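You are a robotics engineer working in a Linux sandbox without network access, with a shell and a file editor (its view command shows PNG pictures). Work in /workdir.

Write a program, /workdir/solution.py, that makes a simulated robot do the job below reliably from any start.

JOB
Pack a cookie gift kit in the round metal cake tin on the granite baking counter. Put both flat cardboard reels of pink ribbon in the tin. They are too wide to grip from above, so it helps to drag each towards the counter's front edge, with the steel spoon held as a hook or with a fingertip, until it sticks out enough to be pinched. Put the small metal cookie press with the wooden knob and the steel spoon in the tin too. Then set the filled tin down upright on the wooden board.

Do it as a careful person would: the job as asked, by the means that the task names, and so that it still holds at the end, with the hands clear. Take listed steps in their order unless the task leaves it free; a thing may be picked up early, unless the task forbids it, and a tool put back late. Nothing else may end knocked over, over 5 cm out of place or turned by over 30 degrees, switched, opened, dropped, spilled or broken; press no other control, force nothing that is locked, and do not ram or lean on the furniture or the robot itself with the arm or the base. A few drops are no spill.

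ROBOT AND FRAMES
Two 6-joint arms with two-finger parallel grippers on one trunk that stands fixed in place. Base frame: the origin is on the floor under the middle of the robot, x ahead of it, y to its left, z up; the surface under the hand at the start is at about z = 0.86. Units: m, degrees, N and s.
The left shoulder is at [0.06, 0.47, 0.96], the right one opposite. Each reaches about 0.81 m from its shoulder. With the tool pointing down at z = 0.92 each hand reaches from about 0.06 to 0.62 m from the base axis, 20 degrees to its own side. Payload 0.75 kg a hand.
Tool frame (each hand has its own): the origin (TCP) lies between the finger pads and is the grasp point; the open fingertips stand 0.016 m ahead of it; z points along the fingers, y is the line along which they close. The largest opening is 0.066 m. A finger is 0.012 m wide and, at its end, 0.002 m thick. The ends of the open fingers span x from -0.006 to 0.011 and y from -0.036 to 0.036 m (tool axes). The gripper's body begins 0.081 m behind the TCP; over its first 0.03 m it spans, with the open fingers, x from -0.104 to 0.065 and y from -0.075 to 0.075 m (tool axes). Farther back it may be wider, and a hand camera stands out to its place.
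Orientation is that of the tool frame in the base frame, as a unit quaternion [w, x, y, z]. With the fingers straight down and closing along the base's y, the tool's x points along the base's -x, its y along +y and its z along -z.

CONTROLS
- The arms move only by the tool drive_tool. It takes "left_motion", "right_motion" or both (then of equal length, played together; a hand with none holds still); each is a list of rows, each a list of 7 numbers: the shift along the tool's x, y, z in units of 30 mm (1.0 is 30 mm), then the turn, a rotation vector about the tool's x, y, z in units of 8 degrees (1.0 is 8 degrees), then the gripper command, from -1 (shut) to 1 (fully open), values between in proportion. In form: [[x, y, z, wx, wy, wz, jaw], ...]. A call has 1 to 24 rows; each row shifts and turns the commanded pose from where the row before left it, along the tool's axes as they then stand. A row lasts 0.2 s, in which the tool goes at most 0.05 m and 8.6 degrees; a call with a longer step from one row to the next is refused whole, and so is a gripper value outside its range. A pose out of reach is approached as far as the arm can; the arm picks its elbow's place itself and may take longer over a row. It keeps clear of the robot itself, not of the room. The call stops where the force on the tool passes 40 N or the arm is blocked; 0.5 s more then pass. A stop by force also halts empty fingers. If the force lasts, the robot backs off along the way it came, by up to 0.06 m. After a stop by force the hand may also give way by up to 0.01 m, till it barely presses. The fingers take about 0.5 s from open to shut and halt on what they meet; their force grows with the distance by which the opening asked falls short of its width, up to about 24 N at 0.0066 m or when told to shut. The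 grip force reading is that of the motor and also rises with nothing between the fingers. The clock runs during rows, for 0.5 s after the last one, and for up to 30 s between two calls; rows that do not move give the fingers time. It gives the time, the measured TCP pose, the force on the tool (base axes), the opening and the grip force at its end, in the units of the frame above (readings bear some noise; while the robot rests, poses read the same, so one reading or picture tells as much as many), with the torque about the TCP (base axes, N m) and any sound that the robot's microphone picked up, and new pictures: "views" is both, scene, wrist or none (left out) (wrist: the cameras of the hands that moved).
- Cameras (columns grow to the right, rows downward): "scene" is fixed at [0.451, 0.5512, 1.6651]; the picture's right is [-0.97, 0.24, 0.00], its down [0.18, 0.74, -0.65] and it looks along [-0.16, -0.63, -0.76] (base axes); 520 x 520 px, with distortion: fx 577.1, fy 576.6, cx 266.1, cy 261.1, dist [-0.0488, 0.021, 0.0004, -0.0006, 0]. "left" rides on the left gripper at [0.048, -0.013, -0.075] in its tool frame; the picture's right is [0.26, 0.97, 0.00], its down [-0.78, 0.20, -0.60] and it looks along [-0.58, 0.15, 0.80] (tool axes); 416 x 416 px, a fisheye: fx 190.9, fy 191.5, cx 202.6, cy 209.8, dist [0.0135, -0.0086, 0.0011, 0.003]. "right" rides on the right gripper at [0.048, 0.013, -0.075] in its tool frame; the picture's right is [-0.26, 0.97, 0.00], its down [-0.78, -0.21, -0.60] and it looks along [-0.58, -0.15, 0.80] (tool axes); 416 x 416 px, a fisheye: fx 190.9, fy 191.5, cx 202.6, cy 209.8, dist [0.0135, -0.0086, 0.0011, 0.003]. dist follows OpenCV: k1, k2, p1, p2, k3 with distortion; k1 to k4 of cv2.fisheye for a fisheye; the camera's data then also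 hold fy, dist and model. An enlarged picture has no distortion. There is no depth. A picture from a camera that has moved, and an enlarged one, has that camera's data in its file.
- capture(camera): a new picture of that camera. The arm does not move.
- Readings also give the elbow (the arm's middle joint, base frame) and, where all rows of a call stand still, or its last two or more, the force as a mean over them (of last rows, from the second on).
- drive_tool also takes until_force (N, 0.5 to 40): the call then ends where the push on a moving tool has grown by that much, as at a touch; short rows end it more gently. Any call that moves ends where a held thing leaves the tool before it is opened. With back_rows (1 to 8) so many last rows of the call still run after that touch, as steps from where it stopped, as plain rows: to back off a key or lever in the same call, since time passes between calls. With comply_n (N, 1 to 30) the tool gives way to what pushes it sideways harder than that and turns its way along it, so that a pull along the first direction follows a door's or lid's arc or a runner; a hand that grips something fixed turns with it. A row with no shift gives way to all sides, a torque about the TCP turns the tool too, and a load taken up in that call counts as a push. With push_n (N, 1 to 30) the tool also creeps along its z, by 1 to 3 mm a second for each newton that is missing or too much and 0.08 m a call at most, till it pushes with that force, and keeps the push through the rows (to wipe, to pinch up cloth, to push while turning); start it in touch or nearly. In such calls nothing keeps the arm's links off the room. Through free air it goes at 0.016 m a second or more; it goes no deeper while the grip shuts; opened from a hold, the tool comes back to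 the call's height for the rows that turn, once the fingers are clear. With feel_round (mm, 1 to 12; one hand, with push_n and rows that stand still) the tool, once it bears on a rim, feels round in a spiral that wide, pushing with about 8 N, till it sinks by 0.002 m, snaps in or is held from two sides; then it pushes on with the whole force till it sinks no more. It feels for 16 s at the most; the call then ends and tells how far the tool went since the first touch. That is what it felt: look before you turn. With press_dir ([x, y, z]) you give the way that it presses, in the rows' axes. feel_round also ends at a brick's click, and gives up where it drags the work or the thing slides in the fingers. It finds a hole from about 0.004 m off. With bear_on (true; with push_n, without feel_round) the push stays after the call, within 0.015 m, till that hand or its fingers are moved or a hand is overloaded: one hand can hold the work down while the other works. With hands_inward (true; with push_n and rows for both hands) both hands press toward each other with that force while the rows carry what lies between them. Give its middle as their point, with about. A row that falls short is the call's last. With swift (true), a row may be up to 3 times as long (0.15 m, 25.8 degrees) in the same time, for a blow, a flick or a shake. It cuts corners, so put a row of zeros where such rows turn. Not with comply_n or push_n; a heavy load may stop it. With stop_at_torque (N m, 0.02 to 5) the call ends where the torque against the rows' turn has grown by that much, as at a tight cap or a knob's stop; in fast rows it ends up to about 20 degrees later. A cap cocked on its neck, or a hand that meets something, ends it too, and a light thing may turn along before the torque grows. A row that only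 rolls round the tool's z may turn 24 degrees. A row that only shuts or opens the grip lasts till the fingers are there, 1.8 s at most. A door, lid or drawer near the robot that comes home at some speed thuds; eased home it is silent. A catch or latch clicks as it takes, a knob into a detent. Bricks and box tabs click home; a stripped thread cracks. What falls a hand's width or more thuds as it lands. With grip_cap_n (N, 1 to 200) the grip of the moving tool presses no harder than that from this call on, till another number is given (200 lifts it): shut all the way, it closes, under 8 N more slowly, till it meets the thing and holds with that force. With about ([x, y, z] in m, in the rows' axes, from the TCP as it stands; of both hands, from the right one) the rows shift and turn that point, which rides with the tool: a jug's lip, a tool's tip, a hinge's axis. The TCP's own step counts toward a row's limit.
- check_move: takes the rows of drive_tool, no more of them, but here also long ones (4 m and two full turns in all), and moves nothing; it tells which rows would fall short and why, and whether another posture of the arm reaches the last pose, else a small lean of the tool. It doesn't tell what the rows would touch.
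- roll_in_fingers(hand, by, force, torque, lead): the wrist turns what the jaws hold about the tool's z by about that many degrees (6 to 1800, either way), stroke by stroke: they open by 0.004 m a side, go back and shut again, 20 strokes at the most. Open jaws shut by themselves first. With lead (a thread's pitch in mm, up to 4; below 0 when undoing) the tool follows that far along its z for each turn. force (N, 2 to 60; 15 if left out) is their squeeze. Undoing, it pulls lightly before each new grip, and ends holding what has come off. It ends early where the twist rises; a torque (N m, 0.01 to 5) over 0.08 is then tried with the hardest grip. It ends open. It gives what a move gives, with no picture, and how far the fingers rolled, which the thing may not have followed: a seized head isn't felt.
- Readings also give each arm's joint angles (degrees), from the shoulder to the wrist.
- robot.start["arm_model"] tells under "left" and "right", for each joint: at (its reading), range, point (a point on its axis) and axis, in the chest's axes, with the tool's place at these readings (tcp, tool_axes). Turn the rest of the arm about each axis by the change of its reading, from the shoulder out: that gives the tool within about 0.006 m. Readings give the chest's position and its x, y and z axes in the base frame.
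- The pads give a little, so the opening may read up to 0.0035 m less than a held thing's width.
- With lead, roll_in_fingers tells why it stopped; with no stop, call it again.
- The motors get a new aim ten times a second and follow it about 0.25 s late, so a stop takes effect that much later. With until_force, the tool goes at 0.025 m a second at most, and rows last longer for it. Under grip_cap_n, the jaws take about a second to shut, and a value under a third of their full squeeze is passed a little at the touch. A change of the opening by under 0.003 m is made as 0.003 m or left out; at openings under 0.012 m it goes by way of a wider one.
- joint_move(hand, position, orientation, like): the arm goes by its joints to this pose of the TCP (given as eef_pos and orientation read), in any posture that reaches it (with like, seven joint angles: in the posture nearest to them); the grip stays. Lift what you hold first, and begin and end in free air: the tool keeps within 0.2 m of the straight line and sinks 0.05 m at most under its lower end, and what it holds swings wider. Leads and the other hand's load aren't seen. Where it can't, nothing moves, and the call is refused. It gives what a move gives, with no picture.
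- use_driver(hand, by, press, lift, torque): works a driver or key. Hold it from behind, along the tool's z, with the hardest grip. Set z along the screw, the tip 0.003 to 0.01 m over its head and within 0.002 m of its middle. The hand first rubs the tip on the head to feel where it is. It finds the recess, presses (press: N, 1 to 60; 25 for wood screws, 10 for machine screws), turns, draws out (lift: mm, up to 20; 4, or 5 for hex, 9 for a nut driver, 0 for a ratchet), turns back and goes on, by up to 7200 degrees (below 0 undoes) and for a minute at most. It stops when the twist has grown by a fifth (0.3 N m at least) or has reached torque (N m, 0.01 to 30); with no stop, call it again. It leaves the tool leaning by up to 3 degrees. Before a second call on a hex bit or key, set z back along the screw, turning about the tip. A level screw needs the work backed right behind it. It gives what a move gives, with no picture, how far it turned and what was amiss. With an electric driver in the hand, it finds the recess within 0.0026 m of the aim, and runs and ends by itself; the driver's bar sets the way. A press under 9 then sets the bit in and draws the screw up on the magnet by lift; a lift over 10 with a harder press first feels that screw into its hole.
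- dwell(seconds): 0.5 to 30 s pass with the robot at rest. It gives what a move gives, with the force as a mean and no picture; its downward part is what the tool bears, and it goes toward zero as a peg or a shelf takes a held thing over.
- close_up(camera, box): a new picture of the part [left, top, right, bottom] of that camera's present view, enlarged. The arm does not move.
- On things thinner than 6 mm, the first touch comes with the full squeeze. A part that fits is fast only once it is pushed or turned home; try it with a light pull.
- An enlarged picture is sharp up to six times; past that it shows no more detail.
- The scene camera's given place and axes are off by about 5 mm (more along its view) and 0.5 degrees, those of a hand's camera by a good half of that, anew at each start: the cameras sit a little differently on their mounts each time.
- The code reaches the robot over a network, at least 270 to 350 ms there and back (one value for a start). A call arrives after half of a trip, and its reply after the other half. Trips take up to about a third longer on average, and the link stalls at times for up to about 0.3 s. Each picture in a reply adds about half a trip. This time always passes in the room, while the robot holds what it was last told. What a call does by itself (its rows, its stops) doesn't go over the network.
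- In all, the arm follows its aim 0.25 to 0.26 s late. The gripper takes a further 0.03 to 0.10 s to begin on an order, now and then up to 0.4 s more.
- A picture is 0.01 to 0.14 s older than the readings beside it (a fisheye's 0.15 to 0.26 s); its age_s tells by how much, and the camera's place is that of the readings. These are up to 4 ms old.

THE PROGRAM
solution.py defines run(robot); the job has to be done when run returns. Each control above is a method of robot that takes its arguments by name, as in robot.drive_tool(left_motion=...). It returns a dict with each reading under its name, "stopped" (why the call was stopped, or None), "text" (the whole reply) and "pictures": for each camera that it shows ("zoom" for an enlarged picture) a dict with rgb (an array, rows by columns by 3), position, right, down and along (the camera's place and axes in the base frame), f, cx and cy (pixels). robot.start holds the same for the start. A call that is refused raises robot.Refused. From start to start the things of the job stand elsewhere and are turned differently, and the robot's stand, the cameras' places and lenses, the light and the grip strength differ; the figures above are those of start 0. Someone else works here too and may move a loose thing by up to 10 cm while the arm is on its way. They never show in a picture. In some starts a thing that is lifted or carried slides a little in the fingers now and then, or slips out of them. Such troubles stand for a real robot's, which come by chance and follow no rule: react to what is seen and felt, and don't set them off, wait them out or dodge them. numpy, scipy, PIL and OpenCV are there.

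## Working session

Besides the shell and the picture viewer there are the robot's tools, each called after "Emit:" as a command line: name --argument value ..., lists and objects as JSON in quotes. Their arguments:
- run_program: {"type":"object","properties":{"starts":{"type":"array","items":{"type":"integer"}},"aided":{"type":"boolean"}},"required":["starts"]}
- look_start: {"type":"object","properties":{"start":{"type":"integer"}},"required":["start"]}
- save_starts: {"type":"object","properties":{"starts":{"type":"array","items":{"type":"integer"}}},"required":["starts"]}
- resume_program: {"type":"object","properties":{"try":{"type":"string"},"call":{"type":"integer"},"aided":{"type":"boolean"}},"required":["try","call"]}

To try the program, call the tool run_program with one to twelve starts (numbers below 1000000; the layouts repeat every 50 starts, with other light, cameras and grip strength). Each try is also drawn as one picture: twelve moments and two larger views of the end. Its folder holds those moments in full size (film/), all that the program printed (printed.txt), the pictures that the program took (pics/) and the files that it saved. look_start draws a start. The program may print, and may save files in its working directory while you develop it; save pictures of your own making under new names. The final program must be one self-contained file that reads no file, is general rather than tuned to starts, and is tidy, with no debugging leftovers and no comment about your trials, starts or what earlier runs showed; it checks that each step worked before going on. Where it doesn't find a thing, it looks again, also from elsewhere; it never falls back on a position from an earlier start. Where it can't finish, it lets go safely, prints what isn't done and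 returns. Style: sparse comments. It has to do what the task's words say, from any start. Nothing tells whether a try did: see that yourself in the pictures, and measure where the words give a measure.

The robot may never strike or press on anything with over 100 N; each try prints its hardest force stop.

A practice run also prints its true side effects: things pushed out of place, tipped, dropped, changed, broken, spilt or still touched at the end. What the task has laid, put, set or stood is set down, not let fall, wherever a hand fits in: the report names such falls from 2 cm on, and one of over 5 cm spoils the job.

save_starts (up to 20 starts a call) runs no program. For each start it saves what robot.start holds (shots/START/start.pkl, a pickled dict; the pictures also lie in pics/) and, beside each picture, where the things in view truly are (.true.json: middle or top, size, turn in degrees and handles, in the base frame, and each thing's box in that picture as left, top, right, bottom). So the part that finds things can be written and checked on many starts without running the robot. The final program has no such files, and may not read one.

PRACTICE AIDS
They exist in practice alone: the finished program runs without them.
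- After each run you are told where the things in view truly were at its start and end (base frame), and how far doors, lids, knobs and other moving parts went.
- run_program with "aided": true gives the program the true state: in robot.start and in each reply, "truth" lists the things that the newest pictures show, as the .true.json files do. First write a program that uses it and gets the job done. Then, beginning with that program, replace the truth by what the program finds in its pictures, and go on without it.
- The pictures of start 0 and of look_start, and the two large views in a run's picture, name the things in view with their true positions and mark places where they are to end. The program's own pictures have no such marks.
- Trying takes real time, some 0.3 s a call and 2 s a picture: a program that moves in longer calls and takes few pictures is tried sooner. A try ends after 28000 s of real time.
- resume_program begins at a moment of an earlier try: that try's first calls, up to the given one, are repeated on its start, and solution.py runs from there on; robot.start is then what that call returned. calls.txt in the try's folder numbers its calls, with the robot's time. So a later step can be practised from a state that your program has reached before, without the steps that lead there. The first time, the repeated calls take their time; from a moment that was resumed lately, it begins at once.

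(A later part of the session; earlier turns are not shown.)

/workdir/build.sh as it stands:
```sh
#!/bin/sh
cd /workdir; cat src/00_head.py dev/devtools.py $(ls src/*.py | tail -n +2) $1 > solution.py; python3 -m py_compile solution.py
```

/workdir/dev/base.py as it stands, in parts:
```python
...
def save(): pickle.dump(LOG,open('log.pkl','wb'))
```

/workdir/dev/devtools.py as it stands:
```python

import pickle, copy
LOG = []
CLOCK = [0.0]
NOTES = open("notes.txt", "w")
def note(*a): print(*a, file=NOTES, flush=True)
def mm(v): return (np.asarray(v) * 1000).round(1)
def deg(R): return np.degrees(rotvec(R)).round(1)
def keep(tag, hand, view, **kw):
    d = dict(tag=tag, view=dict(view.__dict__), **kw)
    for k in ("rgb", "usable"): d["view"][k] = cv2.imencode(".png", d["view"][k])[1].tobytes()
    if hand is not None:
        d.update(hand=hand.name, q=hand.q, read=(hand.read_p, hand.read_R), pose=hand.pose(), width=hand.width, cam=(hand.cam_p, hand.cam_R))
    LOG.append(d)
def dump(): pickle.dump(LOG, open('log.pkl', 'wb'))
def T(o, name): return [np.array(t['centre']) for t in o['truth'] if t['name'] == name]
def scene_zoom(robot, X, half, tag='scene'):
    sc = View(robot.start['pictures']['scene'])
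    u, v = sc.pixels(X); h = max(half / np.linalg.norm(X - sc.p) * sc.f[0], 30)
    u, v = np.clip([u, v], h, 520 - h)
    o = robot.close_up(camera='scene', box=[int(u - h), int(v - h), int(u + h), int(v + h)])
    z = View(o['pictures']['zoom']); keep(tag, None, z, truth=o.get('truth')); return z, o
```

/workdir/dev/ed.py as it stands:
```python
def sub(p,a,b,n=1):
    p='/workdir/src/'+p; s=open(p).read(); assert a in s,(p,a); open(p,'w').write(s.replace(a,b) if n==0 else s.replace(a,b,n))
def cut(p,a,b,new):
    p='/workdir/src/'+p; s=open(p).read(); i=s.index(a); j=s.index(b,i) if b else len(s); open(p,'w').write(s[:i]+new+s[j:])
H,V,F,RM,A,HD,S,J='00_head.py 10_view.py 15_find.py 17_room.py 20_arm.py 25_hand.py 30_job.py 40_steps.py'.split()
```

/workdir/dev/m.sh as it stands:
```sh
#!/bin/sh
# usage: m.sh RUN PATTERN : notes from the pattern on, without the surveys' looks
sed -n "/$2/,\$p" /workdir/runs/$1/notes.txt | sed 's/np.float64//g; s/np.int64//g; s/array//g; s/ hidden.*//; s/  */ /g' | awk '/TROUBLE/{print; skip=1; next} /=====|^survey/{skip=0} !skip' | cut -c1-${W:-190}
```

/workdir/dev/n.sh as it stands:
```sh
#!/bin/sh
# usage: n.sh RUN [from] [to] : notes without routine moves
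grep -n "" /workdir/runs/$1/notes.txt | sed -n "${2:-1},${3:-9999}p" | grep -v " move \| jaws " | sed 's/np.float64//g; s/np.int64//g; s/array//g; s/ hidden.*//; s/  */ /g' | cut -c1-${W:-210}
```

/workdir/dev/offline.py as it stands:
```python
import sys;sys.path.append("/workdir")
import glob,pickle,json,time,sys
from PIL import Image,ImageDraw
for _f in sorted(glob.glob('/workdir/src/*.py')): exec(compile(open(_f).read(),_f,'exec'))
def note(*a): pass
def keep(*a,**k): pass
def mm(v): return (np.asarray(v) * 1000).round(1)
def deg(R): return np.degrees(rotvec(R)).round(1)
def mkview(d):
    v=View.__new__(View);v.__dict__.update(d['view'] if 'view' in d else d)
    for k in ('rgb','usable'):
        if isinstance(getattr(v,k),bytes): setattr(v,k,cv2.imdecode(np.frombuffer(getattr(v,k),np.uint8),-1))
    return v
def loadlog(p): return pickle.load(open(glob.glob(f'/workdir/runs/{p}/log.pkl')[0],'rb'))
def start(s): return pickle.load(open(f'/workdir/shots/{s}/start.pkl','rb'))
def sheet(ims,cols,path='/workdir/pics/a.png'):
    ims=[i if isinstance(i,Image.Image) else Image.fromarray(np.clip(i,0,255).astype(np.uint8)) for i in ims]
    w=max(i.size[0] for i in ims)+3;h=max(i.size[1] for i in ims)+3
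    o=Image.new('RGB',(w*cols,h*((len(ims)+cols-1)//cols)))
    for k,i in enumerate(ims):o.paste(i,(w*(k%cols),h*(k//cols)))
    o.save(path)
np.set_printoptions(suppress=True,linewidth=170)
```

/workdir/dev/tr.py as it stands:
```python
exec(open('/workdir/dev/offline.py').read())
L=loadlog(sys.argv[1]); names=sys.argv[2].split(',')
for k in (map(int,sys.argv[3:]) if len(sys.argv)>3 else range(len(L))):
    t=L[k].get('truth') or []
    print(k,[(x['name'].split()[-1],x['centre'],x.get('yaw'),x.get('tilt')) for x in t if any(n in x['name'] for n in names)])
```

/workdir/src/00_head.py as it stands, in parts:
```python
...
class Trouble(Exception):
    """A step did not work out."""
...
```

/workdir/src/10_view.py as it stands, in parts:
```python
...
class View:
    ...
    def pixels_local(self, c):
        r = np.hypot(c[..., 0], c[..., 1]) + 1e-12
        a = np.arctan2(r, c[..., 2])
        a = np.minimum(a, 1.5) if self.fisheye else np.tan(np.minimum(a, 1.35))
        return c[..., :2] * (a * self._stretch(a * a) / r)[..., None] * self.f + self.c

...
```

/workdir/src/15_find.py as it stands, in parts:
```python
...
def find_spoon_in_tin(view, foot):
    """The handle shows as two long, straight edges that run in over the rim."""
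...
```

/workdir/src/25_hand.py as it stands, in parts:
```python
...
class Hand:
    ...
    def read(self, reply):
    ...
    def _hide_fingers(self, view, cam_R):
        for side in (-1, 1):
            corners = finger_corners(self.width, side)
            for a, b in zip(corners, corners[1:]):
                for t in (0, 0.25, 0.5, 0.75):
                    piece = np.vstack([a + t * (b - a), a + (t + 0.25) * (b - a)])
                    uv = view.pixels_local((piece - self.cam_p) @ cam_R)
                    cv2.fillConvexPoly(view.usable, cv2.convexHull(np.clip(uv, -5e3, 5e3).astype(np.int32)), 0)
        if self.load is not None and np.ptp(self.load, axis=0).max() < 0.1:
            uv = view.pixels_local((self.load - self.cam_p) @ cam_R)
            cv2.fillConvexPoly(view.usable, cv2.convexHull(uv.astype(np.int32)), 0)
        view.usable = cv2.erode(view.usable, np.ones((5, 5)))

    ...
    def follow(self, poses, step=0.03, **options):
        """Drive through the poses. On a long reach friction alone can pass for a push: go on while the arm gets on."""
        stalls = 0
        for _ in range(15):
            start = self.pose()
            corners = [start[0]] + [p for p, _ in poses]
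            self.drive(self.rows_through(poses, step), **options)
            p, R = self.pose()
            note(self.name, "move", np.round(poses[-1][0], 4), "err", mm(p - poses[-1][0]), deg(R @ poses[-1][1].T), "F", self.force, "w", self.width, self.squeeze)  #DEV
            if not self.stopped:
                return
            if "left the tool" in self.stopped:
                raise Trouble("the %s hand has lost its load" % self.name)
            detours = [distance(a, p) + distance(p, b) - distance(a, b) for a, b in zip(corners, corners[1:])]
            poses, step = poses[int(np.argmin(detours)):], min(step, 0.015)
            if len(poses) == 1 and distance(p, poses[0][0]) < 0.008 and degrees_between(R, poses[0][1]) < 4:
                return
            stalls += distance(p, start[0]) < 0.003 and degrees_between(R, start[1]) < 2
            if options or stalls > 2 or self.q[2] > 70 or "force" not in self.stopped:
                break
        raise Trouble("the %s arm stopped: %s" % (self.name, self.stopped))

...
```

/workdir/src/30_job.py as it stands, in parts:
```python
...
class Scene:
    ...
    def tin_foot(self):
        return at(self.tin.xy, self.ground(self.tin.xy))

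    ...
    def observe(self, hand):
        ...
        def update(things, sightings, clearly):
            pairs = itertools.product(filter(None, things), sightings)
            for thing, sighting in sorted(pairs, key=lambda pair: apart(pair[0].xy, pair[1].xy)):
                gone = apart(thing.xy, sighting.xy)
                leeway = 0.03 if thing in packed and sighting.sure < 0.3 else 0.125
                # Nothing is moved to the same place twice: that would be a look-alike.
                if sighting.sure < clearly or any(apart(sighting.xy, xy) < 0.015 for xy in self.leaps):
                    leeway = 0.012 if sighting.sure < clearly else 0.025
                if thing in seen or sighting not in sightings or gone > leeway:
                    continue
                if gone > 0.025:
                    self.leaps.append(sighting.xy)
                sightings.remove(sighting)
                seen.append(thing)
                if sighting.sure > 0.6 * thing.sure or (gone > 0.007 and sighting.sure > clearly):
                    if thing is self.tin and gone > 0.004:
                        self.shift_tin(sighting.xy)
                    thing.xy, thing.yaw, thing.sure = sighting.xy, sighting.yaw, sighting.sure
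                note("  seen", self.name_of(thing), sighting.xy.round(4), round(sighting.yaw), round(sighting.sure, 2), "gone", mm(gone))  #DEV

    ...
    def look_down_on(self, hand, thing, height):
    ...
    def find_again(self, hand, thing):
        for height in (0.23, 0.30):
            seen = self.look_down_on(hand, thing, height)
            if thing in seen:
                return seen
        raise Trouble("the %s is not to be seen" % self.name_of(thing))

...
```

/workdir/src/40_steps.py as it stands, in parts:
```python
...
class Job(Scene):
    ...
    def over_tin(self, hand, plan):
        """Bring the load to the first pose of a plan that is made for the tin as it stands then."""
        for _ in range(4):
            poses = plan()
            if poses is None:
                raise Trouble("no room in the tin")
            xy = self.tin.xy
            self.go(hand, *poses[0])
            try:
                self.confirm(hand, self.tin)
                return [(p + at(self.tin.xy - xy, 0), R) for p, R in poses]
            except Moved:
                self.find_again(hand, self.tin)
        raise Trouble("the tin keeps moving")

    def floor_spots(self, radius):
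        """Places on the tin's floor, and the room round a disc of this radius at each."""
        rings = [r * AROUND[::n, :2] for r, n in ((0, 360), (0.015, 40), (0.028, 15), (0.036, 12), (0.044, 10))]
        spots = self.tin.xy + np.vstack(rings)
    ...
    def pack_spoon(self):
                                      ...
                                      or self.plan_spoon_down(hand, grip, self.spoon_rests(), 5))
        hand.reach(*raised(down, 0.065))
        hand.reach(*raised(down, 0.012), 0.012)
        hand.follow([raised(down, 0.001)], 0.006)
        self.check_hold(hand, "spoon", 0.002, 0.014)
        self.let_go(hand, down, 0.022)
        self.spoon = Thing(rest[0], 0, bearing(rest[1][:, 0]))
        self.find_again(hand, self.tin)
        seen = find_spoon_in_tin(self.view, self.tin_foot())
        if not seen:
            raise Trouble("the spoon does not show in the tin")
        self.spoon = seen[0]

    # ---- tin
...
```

```bash
cd /workdir && W=160 sh dev/m.sh 016_start13 "=====" | grep -B9 "TROUBLE" | cut -c1-260; echo; W=160 sh dev/m.sh 016_start16 "=====" | grep -B8 -A2 "TROUBLE" | grep -v " jaws "; echo;  W=160 sh dev/m.sh 016_start17 "=====" | grep -B7 -A2 "TROUBLE"; grep "spoon in tin" runs/016*/notes.txt | cut -c9-
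```

```text
 seen tin [ 0.4603 -0.1377] 0 0.24 gone 0.5
 seen reel [ 0.4332 -0.1022] 0 0.2 gone 0.4
 seen reel [ 0.5042 -0.126 ] 0 0.59 gone 1.5
 seen press [0.3875 0.0122] 0 0.1 gone 1.5
press down left 0 8.6 None None
press down right 10 8.6 ((([ 0.44525111, -0.17907148]), (0.008580000000000018)), -92.20765511431463) 10.6
press right 10
right STOPPED None [-13.5 -9.8 -2.4] 0.066 [('stopped', None), ('time', 238.8), ('right hand out of reach, approached as far as the arm can', 'row 1 (row 1: the
right move [0.3793 0.0067 0.9535] err [ 123.8 -129.8 24.6] [-12.2 -1.9 109.9] F [-13.5 -9.8 -2.4] w 0.066 0.1
TROUBLE the right arm stopped: fell short

right move [ 0.2518 -0.2505 1.016 ] err [-3.8 2.7 1. ] [ 0.6 -0.2 0.2] F [ 0.6 0.9 -6.8] w 0.0658 0.0
right look 9 157 pos [ 0.2493 -0.2488 1.0177] surprise [ 0.8 -0.6 -0.7] [-0.1 0.1 -0.1]
 seen reel [ 0.3177 -0.0626] 0 0.12 gone 0.9
right move [ 0.2462 -0.2505 1.086 ] err [ 1.2 -0.8 1. ] [ 0.3 -0.3 0.2] F [ 0.9 1.9 -6.8] w 0.0658 0.0
right look 10 164 pos [ 0.2489 -0.2521 1.0888] surprise [ 1.3 -0.7 -0.1] [ 0. 0. -0.2]
 seen reel [ 0.3183 -0.0631] 0 0.11 gone 1.6
 seen press [0.3149 0.021 ] 0 0.07 gone 0.2
 seen spoon [0.234 0.0302] 92 1.83 gone 1.0
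TROUBLE the reel is not to be seen
survey [-0.01 0.208] [('tin', ([ 0.4575, -0.061 ]), 0.19, 0), ('board', ([0.3921, 0.1616]), 1.51, 8), ('press', ([0.3151, 0.0215]), (0.23), 0), ('spoon', ([0.23
===== both reels in the tin
--
right move [0.2284 0.0514 0.877 ] err [1.5 1. 4.3] [ 0.5 -0.1 0. ] F [ 0.1 -0.2 4.8] w 0.026 0.0
right move [0.2284 0.0514 0.874 ] err [ 1.4 -0. 2.8] [ 0.3 -0.1 -0.2] F [3.6 8.1 8.9] w 0.026 0.1
right move [0.2284 0.0514 0.901 ] err [ 0.1 -0.2 -1.2] [ 0.2 -0. -0.1] F [-0.9 0.2 -9.2] w 0.0057 23.0
right look 49 101 pos [0.228 0.0514 0.9012] surprise [-0.9 -0. 0.5] [-0.2 0.1 -0.1]
spoon down right (0.018, 0, 0) 13.5 8.4 [ 0.75 -0.63 -0.23]
right STOPPED stopped in row 6 (right hand): the held thing left the tool; the commanded pose is now the measured one [ -6.5 -20.5 -5.6] 0.0 [('stopped', 'stopp
right move [ 0.3455 -0.0209 0.9927] err [-112. 69.8 -43.2] [ 8.2 -15.7 131.1] F [ -6.5 -20.5 -5.6] w 0.0 17.9
TROUBLE the right hand has lost its load
survey [-0.01 0.208] [('tin', ([ 0.3573, -0.0312]), 0.15, 0), ('board', ([0.3931, 0.1618]), 1.5, 8), ('press', ([ 0.3277, -0.0507]), (0.24), 0), ('spoon', ([0.2
===== the spoon in the tin
--
right move [ 0.346 -0.0214 0.9927] err [-0.3 -1. -1.3] [ 0. -0.2 -0.3] F [-13.5 -17.3 -6.8] w 0.0223 0.0
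right move [ 0.3629 -0.0797 1.0149] err [-2.6 -1.1 -1.2] [-0. 0.2 -0. ] F [11.1 16.2 5.2] w 0.0655 0.0
right look 59 140 pos [ 0.3599 -0.0827 1.0132] surprise [-0.9 -1.1 -0.1] [ 0.1 -0.3 0.2]
 seen tin [ 0.357 -0.0315] 0 0.43 gone 0.7
 seen reel [0.3491 0.0069] 0 0.19 gone 3.1
 seen press [ 0.3271 -0.051 ] 0 0.5 gone 0.7
 spoon in tin 0.45 314
TROUBLE the spoon does not show in the tin
survey [-0.01 0.208] [('tin', ([ 0.3573, -0.0311]), 0.17, 0), ('board', ([0.3921, 0.1616]), 1.5, 8), ('press', ([ 0.3278, -0.0507]), (0.24), 0), ('spoon', ([ 0.
===== the tin on the board

right move [ 0.51 -0.2142 1.0152] err [ 0.8 -1.2 -12. ] [-0.8 1.7 0.6] F [21.3 11.6 3.9] w 0.066 0.0
right look 41 110 pos [ 0.5106 -0.2162 1.0041] surprise [ 0. -0.6 0.9] [-0. 0.1 0.1]
 seen tin [ 0.5321 -0.1672] 0 0.32 gone 1.0
 seen reel [ 0.4908 -0.1672] 0 0.35 gone 0.0
 seen reel [ 0.5543 -0.2037] 0 0.3 gone 0.3
 seen press [ 0.5543 -0.1282] 0 0.31 gone 100.2
 spoon in tin 0.31 46
TROUBLE the spoon does not show in the tin
survey [-0.006 0.275] [('tin', ([ 0.5313, -0.1677]), 0.11, 0), ('board', ([0.5 , 0.12]), 1.53, 0), ('press', ([ 0.5536, -0.1285]), (0.16), 0), ('spoon', ([ 0.49
===== the tin on the board
_start13/notes.txt:  spoon in tin 1.16 152
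_start14/notes.txt:  spoon in tin 1.07 94
_start16/notes.txt:  spoon in tin 0.35 94
_start16/notes.txt:  spoon in tin 0.49 266
_start16/notes.txt:  spoon in tin 0.33 104
_start16/notes.txt:  spoon in tin 0.44 106
_start16/notes.txt:  spoon in tin 0.34 258
_start16/notes.txt:  spoon in tin 0.45 314
_start16/notes.txt:  spoon in tin 0.8 326
_start16/notes.txt:  spoon in tin 0.49 266
_start16/notes.txt:  spoon in tin 0.73 322
_start16/notes.txt:  spoon in tin 0.33 222
_start16/notes.txt:  spoon in tin 0.42 106
_start16/notes.txt:  spoon in tin 0.96 316
_start17/notes.txt:  spoon in tin 0.31 46
_start17/notes.txt:  spoon in tin 0.35 44
_start17/notes.txt:  spoon in tin 0.35 56
_start18/notes.txt:  spoon in tin 0.76 96
_start19/notes.txt:  spoon in tin 0.89 112
```

```bash
cd /workdir && grep -A0 "STOPPED" runs/016_start13/notes.txt | cut -c1-700; W=170 sh dev/n.sh 016_start16 1 70 | grep -v "camera\|edge"; cat dev/show.py; python3 dev/show.py 016_start16 8 9 10 59 >/dev/null; cp pics/a.png pics/b.png;  python3 dev/show.py 016_start17 38 39 40 41; python3 -c "
from PIL import Image
a,b=Image.open('pics/b.png'),Image.open('pics/a.png'); o=Image.new('RGB',(max(a.width,b.width),a.height+b.height)); o.paste(a,(0,0)); o.paste(b,(0,a.height)); o.save('pics/a.png')"
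```

```text
right STOPPED None [-13.5  -9.8  -2.4] 0.066 [('stopped', None), ('time', 238.8), ('right hand out of reach, approached as far as the arm can', 'row 1 (row 1: the arm is stretched; short by 0.005 m and 0.0 degrees)'), ("right joints allow a turn about the tool's z of", [280.0, -60.0])]
6:left look 0 130 pos [0.284 0.1541 1.0809] surprise [-16.3 6.6 0.5] [-1.8 1. 1. ]
8:left look 1 80 pos [0.4192 0.0625 1.0539] surprise [-1.5 3.5 -4.3] [ 0. -0.1 -0.1]
10:left look 2 150 pos [0.3328 0.0702 1.0811] surprise [ 1.9 -0.8 0.9] [-0.1 0.2 0.2]
13:right look 3 82 pos [ 0.3505 -0.2868 1.083 ] surprise [-10.6 11.3 1.7] [ 3.6 2.2 -0.8]
15:right look 4 119 pos [ 0.4683 -0.1775 1.0601] surprise [-2.2 -0.8 -0.1] [ 0.2 -0. -0.2]
17:right look 5 144 pos [ 0.3444 -0.077 1.0811] surprise [2.2 1. 2.5] [ 0.5 -0.1 -0.1]
19:survey [-0.01 0.208] [('tin', ([ 0.4577, -0.0611]), 0.18, 0), ('board', ([0.3921, 0.1616]), 1.5, 8), ('press', ([0.315 , 0.0212]), (0.22), 0), ('spoon', ([0.2341, 0.02
22:===== both reels in the tin
23:slide 0.077 [[0.2996, -0.2399], [0.2224, -0.2399]] -53.2
25:right look 7 213 pos [ 0.3113 -0.2398 0.9603] surprise [-1. 2.9 0.5] [-0.3 -0.1 0.6]
26: seen reel [ 0.2986 -0.2398] 0 0.59 gone 1.0
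27: seen reel [ 0.317 -0.0629] 0 0.16 gone 1.2
35:right look 8 165 pos [ 0.2362 -0.2353 0.9604] surprise [0.7 0.8 1. ] [ 0.2 -0.1 0.2]
37:right look 9 157 pos [ 0.2493 -0.2488 1.0177] surprise [ 0.8 -0.6 -0.7] [-0.1 0.1 -0.1]
38: seen reel [ 0.3177 -0.0626] 0 0.12 gone 0.9
40:right look 10 164 pos [ 0.2489 -0.2521 1.0888] surprise [ 1.3 -0.7 -0.1] [ 0. 0. -0.2]
41: seen reel [ 0.3183 -0.0631] 0 0.11 gone 1.6
42: seen press [0.3149 0.021 ] 0 0.07 gone 0.2
43: seen spoon [0.234 0.0302] 92 1.83 gone 1.0
44:TROUBLE the reel is not to be seen
49:left look 11 158 pos [0.2981 0.1496 1.0819] surprise [-0.7 -0.3 0.7] [-0. -0.1 -0.2]
51:left look 12 115 pos [0.42 0.0588 1.0566] surprise [-1.6 0.9 -1.3] [ 0.1 -0.1 0.1]
53:left look 13 169 pos [0.3371 0.0702 1.0801] surprise [ 2. -0.5 1. ] [-0.1 0.3 0.1]
56:right look 14 183 pos [ 0.3623 -0.2967 1.073 ] surprise [-1.4 0.5 -2.1] [-0.3 0.3 0. ]
58:right look 15 175 pos [ 0.4689 -0.1827 1.0591] surprise [-2.2 -0.8 0.5] [ 0.1 -0. -0.3]
60:right look 16 156 pos [ 0.3448 -0.0786 1.0811] surprise [2.5 0. 3. ] [ 0.3 -0.2 -0.1]
61:survey [-0.01 0.208] [('tin', ([ 0.4575, -0.061 ]), 0.19, 0), ('board', ([0.3921, 0.1616]), 1.51, 8), ('press', ([0.3151, 0.0215]), (0.23), 0), ('spoon', ([0.2351, 0.0
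62:===== both reels in the tin
63:slide 0.138 [[0.3172, -0.0615], [0.2216, -0.1615]] -72.6
65:right look 17 137 pos [ 0.331 -0.057 0.9568] surprise [-1.9 1.2 1. ] [-0. -0.1 0.4]
66: seen tin [ 0.4574 -0.0597] 0 0.04 gone 1.3
67: seen reel [ 0.3165 -0.0614] 0 0.61 gone 0.7
68: seen reel [ 0.3637 -0.2603] 0 0.08 gone 3.8
69: seen press [0.3143 0.0199] 0 0.43 gone 1.7
exec(open('/workdir/dev/offline.py').read())
L=loadlog(sys.argv[1]); ims=[]
for k in map(int,sys.argv[2:]):
    v=mkview(L[k]); im=v.rgb.copy()
    c,_=cv2.findContours(v.usable,cv2.RETR_LIST,cv2.CHAIN_APPROX_NONE); cv2.drawContours(im,c,-1,(0,255,0),1)
    cv2.putText(im,str(k),(3,14),0,0.5,(255,255,0)); ims.append(im)
sheet(ims,min(4,len(ims)))
```

View /workdir/pics/a.png

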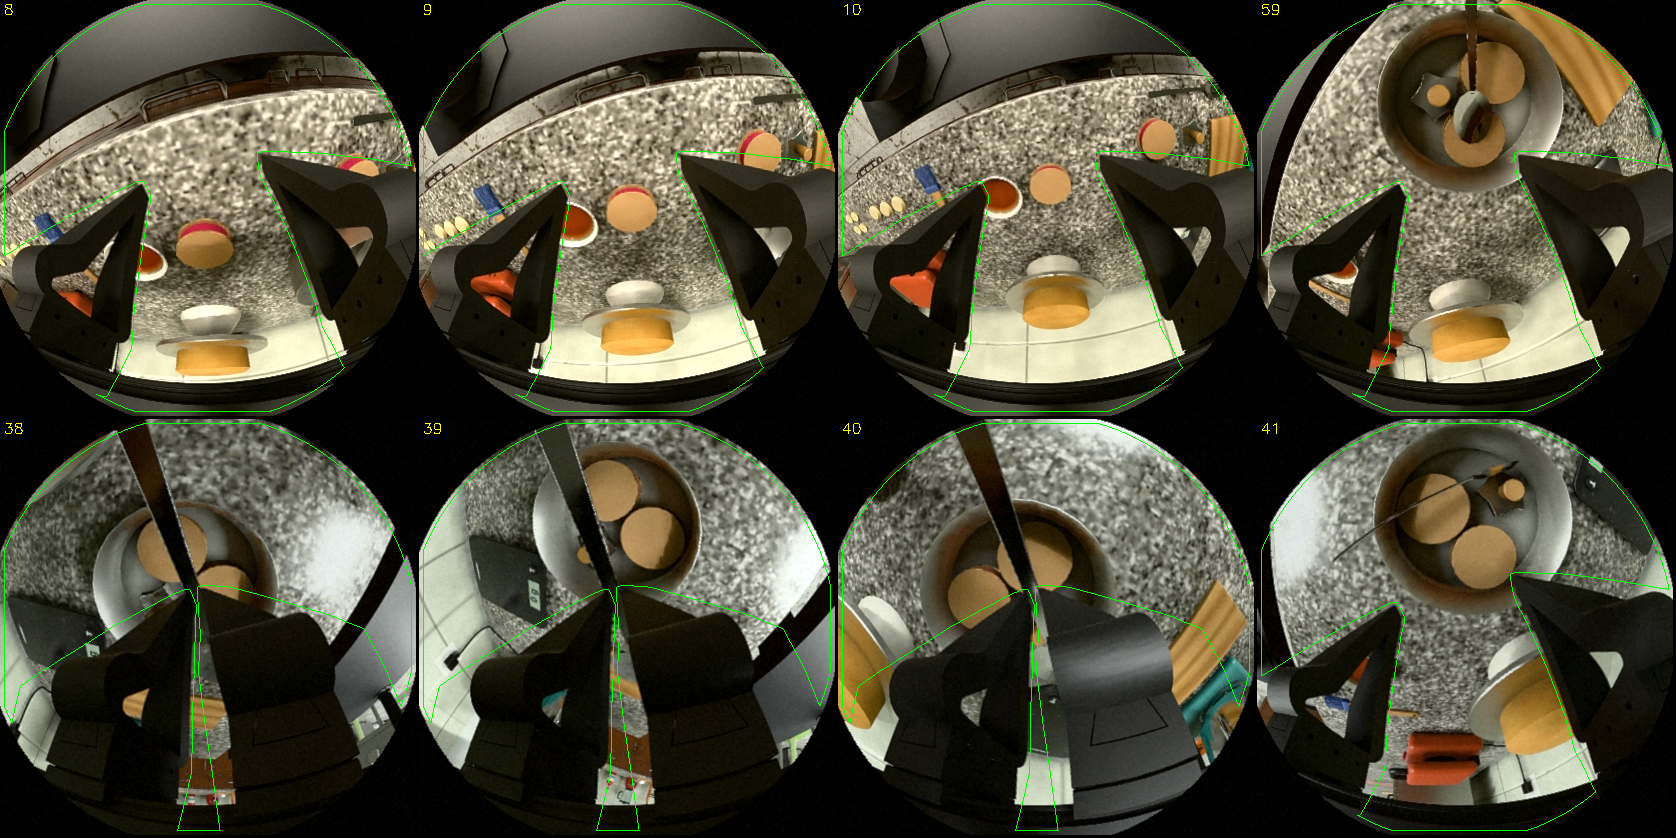

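```bash
cd /workdir && W=150 sh dev/n.sh 016_start17 | sed -n '/press down/,/TROUBLE/p' | grep -v "seen reel"; python3 dev/tr.py 016_start17 press,spoon,tin 31 33 36 38 41 | cut -c1-250
```

```text
221:press down right 10 8.1 ((([ 0.55475 , -0.12939488]), (0.008055722263711713)), 37.8395110763234) 9.9
222:press right 10
224:right look 31 161 pos [ 0.4508 -0.0401 0.9641] surprise [ 0.9 -1.4 1.1] [0. 0.3 0. ]
225: seen tin [ 0.5314 -0.1682] 0 0.05 gone 1.6
228: seen press [ 0.4566 -0.0332] 0 0.41 gone 1.5
234:right look 32 149 pos [ 0.4595 -0.0334 0.9231] surprise [-0.3 -0.5 0.2] [ 0. -0.1 -0.1]
235:press down right 10 8.1 ((([ 0.55475 , -0.12939488]), (0.008055722263711713)), 37.8395110763234) 9.9
237:right look 33 119 pos [ 0.5589 -0.1298 0.9766] surprise [-0.8 1.1 -1. ] [ 0.1 -0.2 -0. ]
249:right look 34 109 pos [ 0.5432 -0.2013 1.017 ] surprise [-0.3 1.1 0.1] [-0.4 0. -0.1]
250: seen tin [ 0.5313 -0.1678] 0 0.37 gone 1.5
253: seen press [ 0.5542 -0.1285] 0 0.29 gone 1.0
254:===== the spoon in the tin
255:spoon down right (0, 0, 0) 14.0 17.0 [-0.49 0.84 -0.23]
256:spoon right (0, 0, 0) 22
258:right look 35 180 pos [0.3065 0.0024 0.9602] surprise [ 2.3 -2.7 0.7] [0.2 0.6 0.3]
259: seen spoon [0.2965 0.0689] 91 1.8 gone 59.0
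260:MOVED the spoon has moved
261:===== the spoon in the tin
262:spoon down right (0, 12, 0) 14.0 17.0 [-0.49 0.84 -0.23]
263:spoon right (0, 12, 0) 22
265:right look 36 146 pos [0.2957 0.0544 0.9563] surprise [-0.3 0.1 0.9] [ 0.3 -0.2 -0.2]
266: seen spoon [0.2955 0.0765] 91 1.67 gone 7.6
275:right look 37 133 pos [0.2951 0.0764 0.9005] surprise [ 0. -0.1 0.7] [-0.5 0.5 0. ]
276:spoon down right (0, 12, 0) 14.0 17.0 [-0.49 0.84 -0.23]
278:right look 38 123 pos [ 0.5223 -0.2047 0.9983] surprise [-0.9 2.4 -2.3] [ 0.6 -0.5 -0.2]
279: seen tin [ 0.5321 -0.1679] 0 0.07 gone 0.8
280: seen press [ 0.5364 -0.2267] 0 0.33 gone 99.8
282:right look 39 103 pos [ 0.4784 -0.1666 1.0244] surprise [-0.3 0.6 0.6] [-0.3 -0. 0.1]
283: seen tin [ 0.5316 -0.1679] 0 0.11 gone 0.3
285:spoon down right (0, 12, 0) 3.0 6.0 [ 0.72 0.6 -0.35]
287:right look 40 150 pos [ 0.4993 -0.1539 0.9838] surprise [ 0.4 -0.4 -0.9] [ 0.1 -0.1 0.2]
288: seen tin [ 0.5313 -0.1669] 0 0.17 gone 1.0
299:right look 41 110 pos [ 0.5106 -0.2162 1.0041] surprise [ 0. -0.6 0.9] [-0. 0.1 0.1]
300: seen tin [ 0.5321 -0.1672] 0 0.32 gone 1.0
303: seen press [ 0.5543 -0.1282] 0 0.31 gone 100.2
304: spoon in tin 0.31 46
305:TROUBLE the spoon does not show in the tin
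31 [('tin', [0.529, -0.18, 0.89], 90.0, 0), ('press', [0.457, -0.042, 0.88], 144.0, 0), ('spoon', [0.292, 0.063, 0.863], 92.0, 1)]
33 [('tin', [0.529, -0.18, 0.89], 90.0, 0), ('press', [0.56, -0.138, 0.968], 144.0, 1), ('spoon', [0.292, 0.063, 0.863], 92.0, 1)]
36 [('tin', [0.529, -0.18, 0.89], 90.0, 0), ('press', [0.554, -0.138, 0.883], 144.0, 0), ('spoon', [0.292, 0.063, 0.863], 92.0, 1)]
38 [('tin', [0.529, -0.18, 0.89], 90.0, 0), ('press', [0.554, -0.138, 0.883], 144.0, 0), ('spoon', [0.523, -0.224, 0.985], 120.0, 12)]
41 [('tin', [0.529, -0.18, 0.89], 90.0, 0), ('press', [0.554, -0.138, 0.883], 144.0, 0), ('spoon', [0.485, -0.171, 0.912], 42.0, 90)]
```

```bash
cd /workdir && python3 - <<'EOF'
exec(open('dev/ed.py').read())
sub(HD,'''        if self.load is not None and np.ptp(self.load, axis=0).max() < 0.1:
            uv = view.pixels_local((self.load - self.cam_p) @ cam_R)
''','''        if self.load is not None and np.median(np.ptp(self.load, axis=0)) < 0.1:
            uv = view.pixels_local((np.vstack([self.load + [0, y, 0] for y in (-0.008, 0.008)]) - self.cam_p) @ cam_R)
''')
sub(HD,'''            if options or stalls > 2 or self.q[2] > 70 or "force" not in self.stopped:
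                break''','''            by_friction = "force" in self.stopped and self.q[2] < 70
            if options or stalls > 2 or not (by_friction or self.stopped == "fell short"):
                break''')
sub(S,'leeway = 0.03 if thing in packed and sighting.sure < 0.3 else 0.125','leeway = 0.03 if thing in packed and (sighting.sure < 0.3 or hand.load is not None) else 0.125')
sub(J,'''        self.find_again(hand, self.tin)
        seen = find_spoon_in_tin(self.view, self.tin_foot())
        if not seen:
            raise Trouble("the spoon does not show in the tin")
        self.spoon = seen[0]
''','''        for height in (0.25, 0.31):
            self.look_down_on(hand, self.spoon, height)
            for self.spoon in find_spoon_in_tin(self.view, self.tin_foot()):
                return
        raise Trouble("the spoon does not show in the tin")
''')
sub(J,'''            for self.spoon in find_spoon_in_tin(self.view, self.tin_foot()):
                return
''','''            seen = find_spoon_in_tin(self.view, self.tin_foot())
            if seen:
                self.spoon = seen[0]
                return
''')
EOF
./build.sh; grep -n "held " runs/016_start1[34]/notes.txt | head -4
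```

```text
runs/016_start13/notes.txt:55:held [ 2.5  0.  38.9]
runs/016_start13/notes.txt:60:held [ 3.1  0.  40.3]
runs/016_start13/notes.txt:137:held [ 3.5  0.  35.3]
runs/016_start13/notes.txt:143:held [ 4.7  0.  31.7]
```

```bash
cd /workdir && sed -i 's/np.median(np.ptp(self.load, axis=0)) < 0.1:/np.median(np.ptp(self.load, axis=0)) < 0.14:/' src/25_hand.py && ./build.sh
```

```text
(no output)
```

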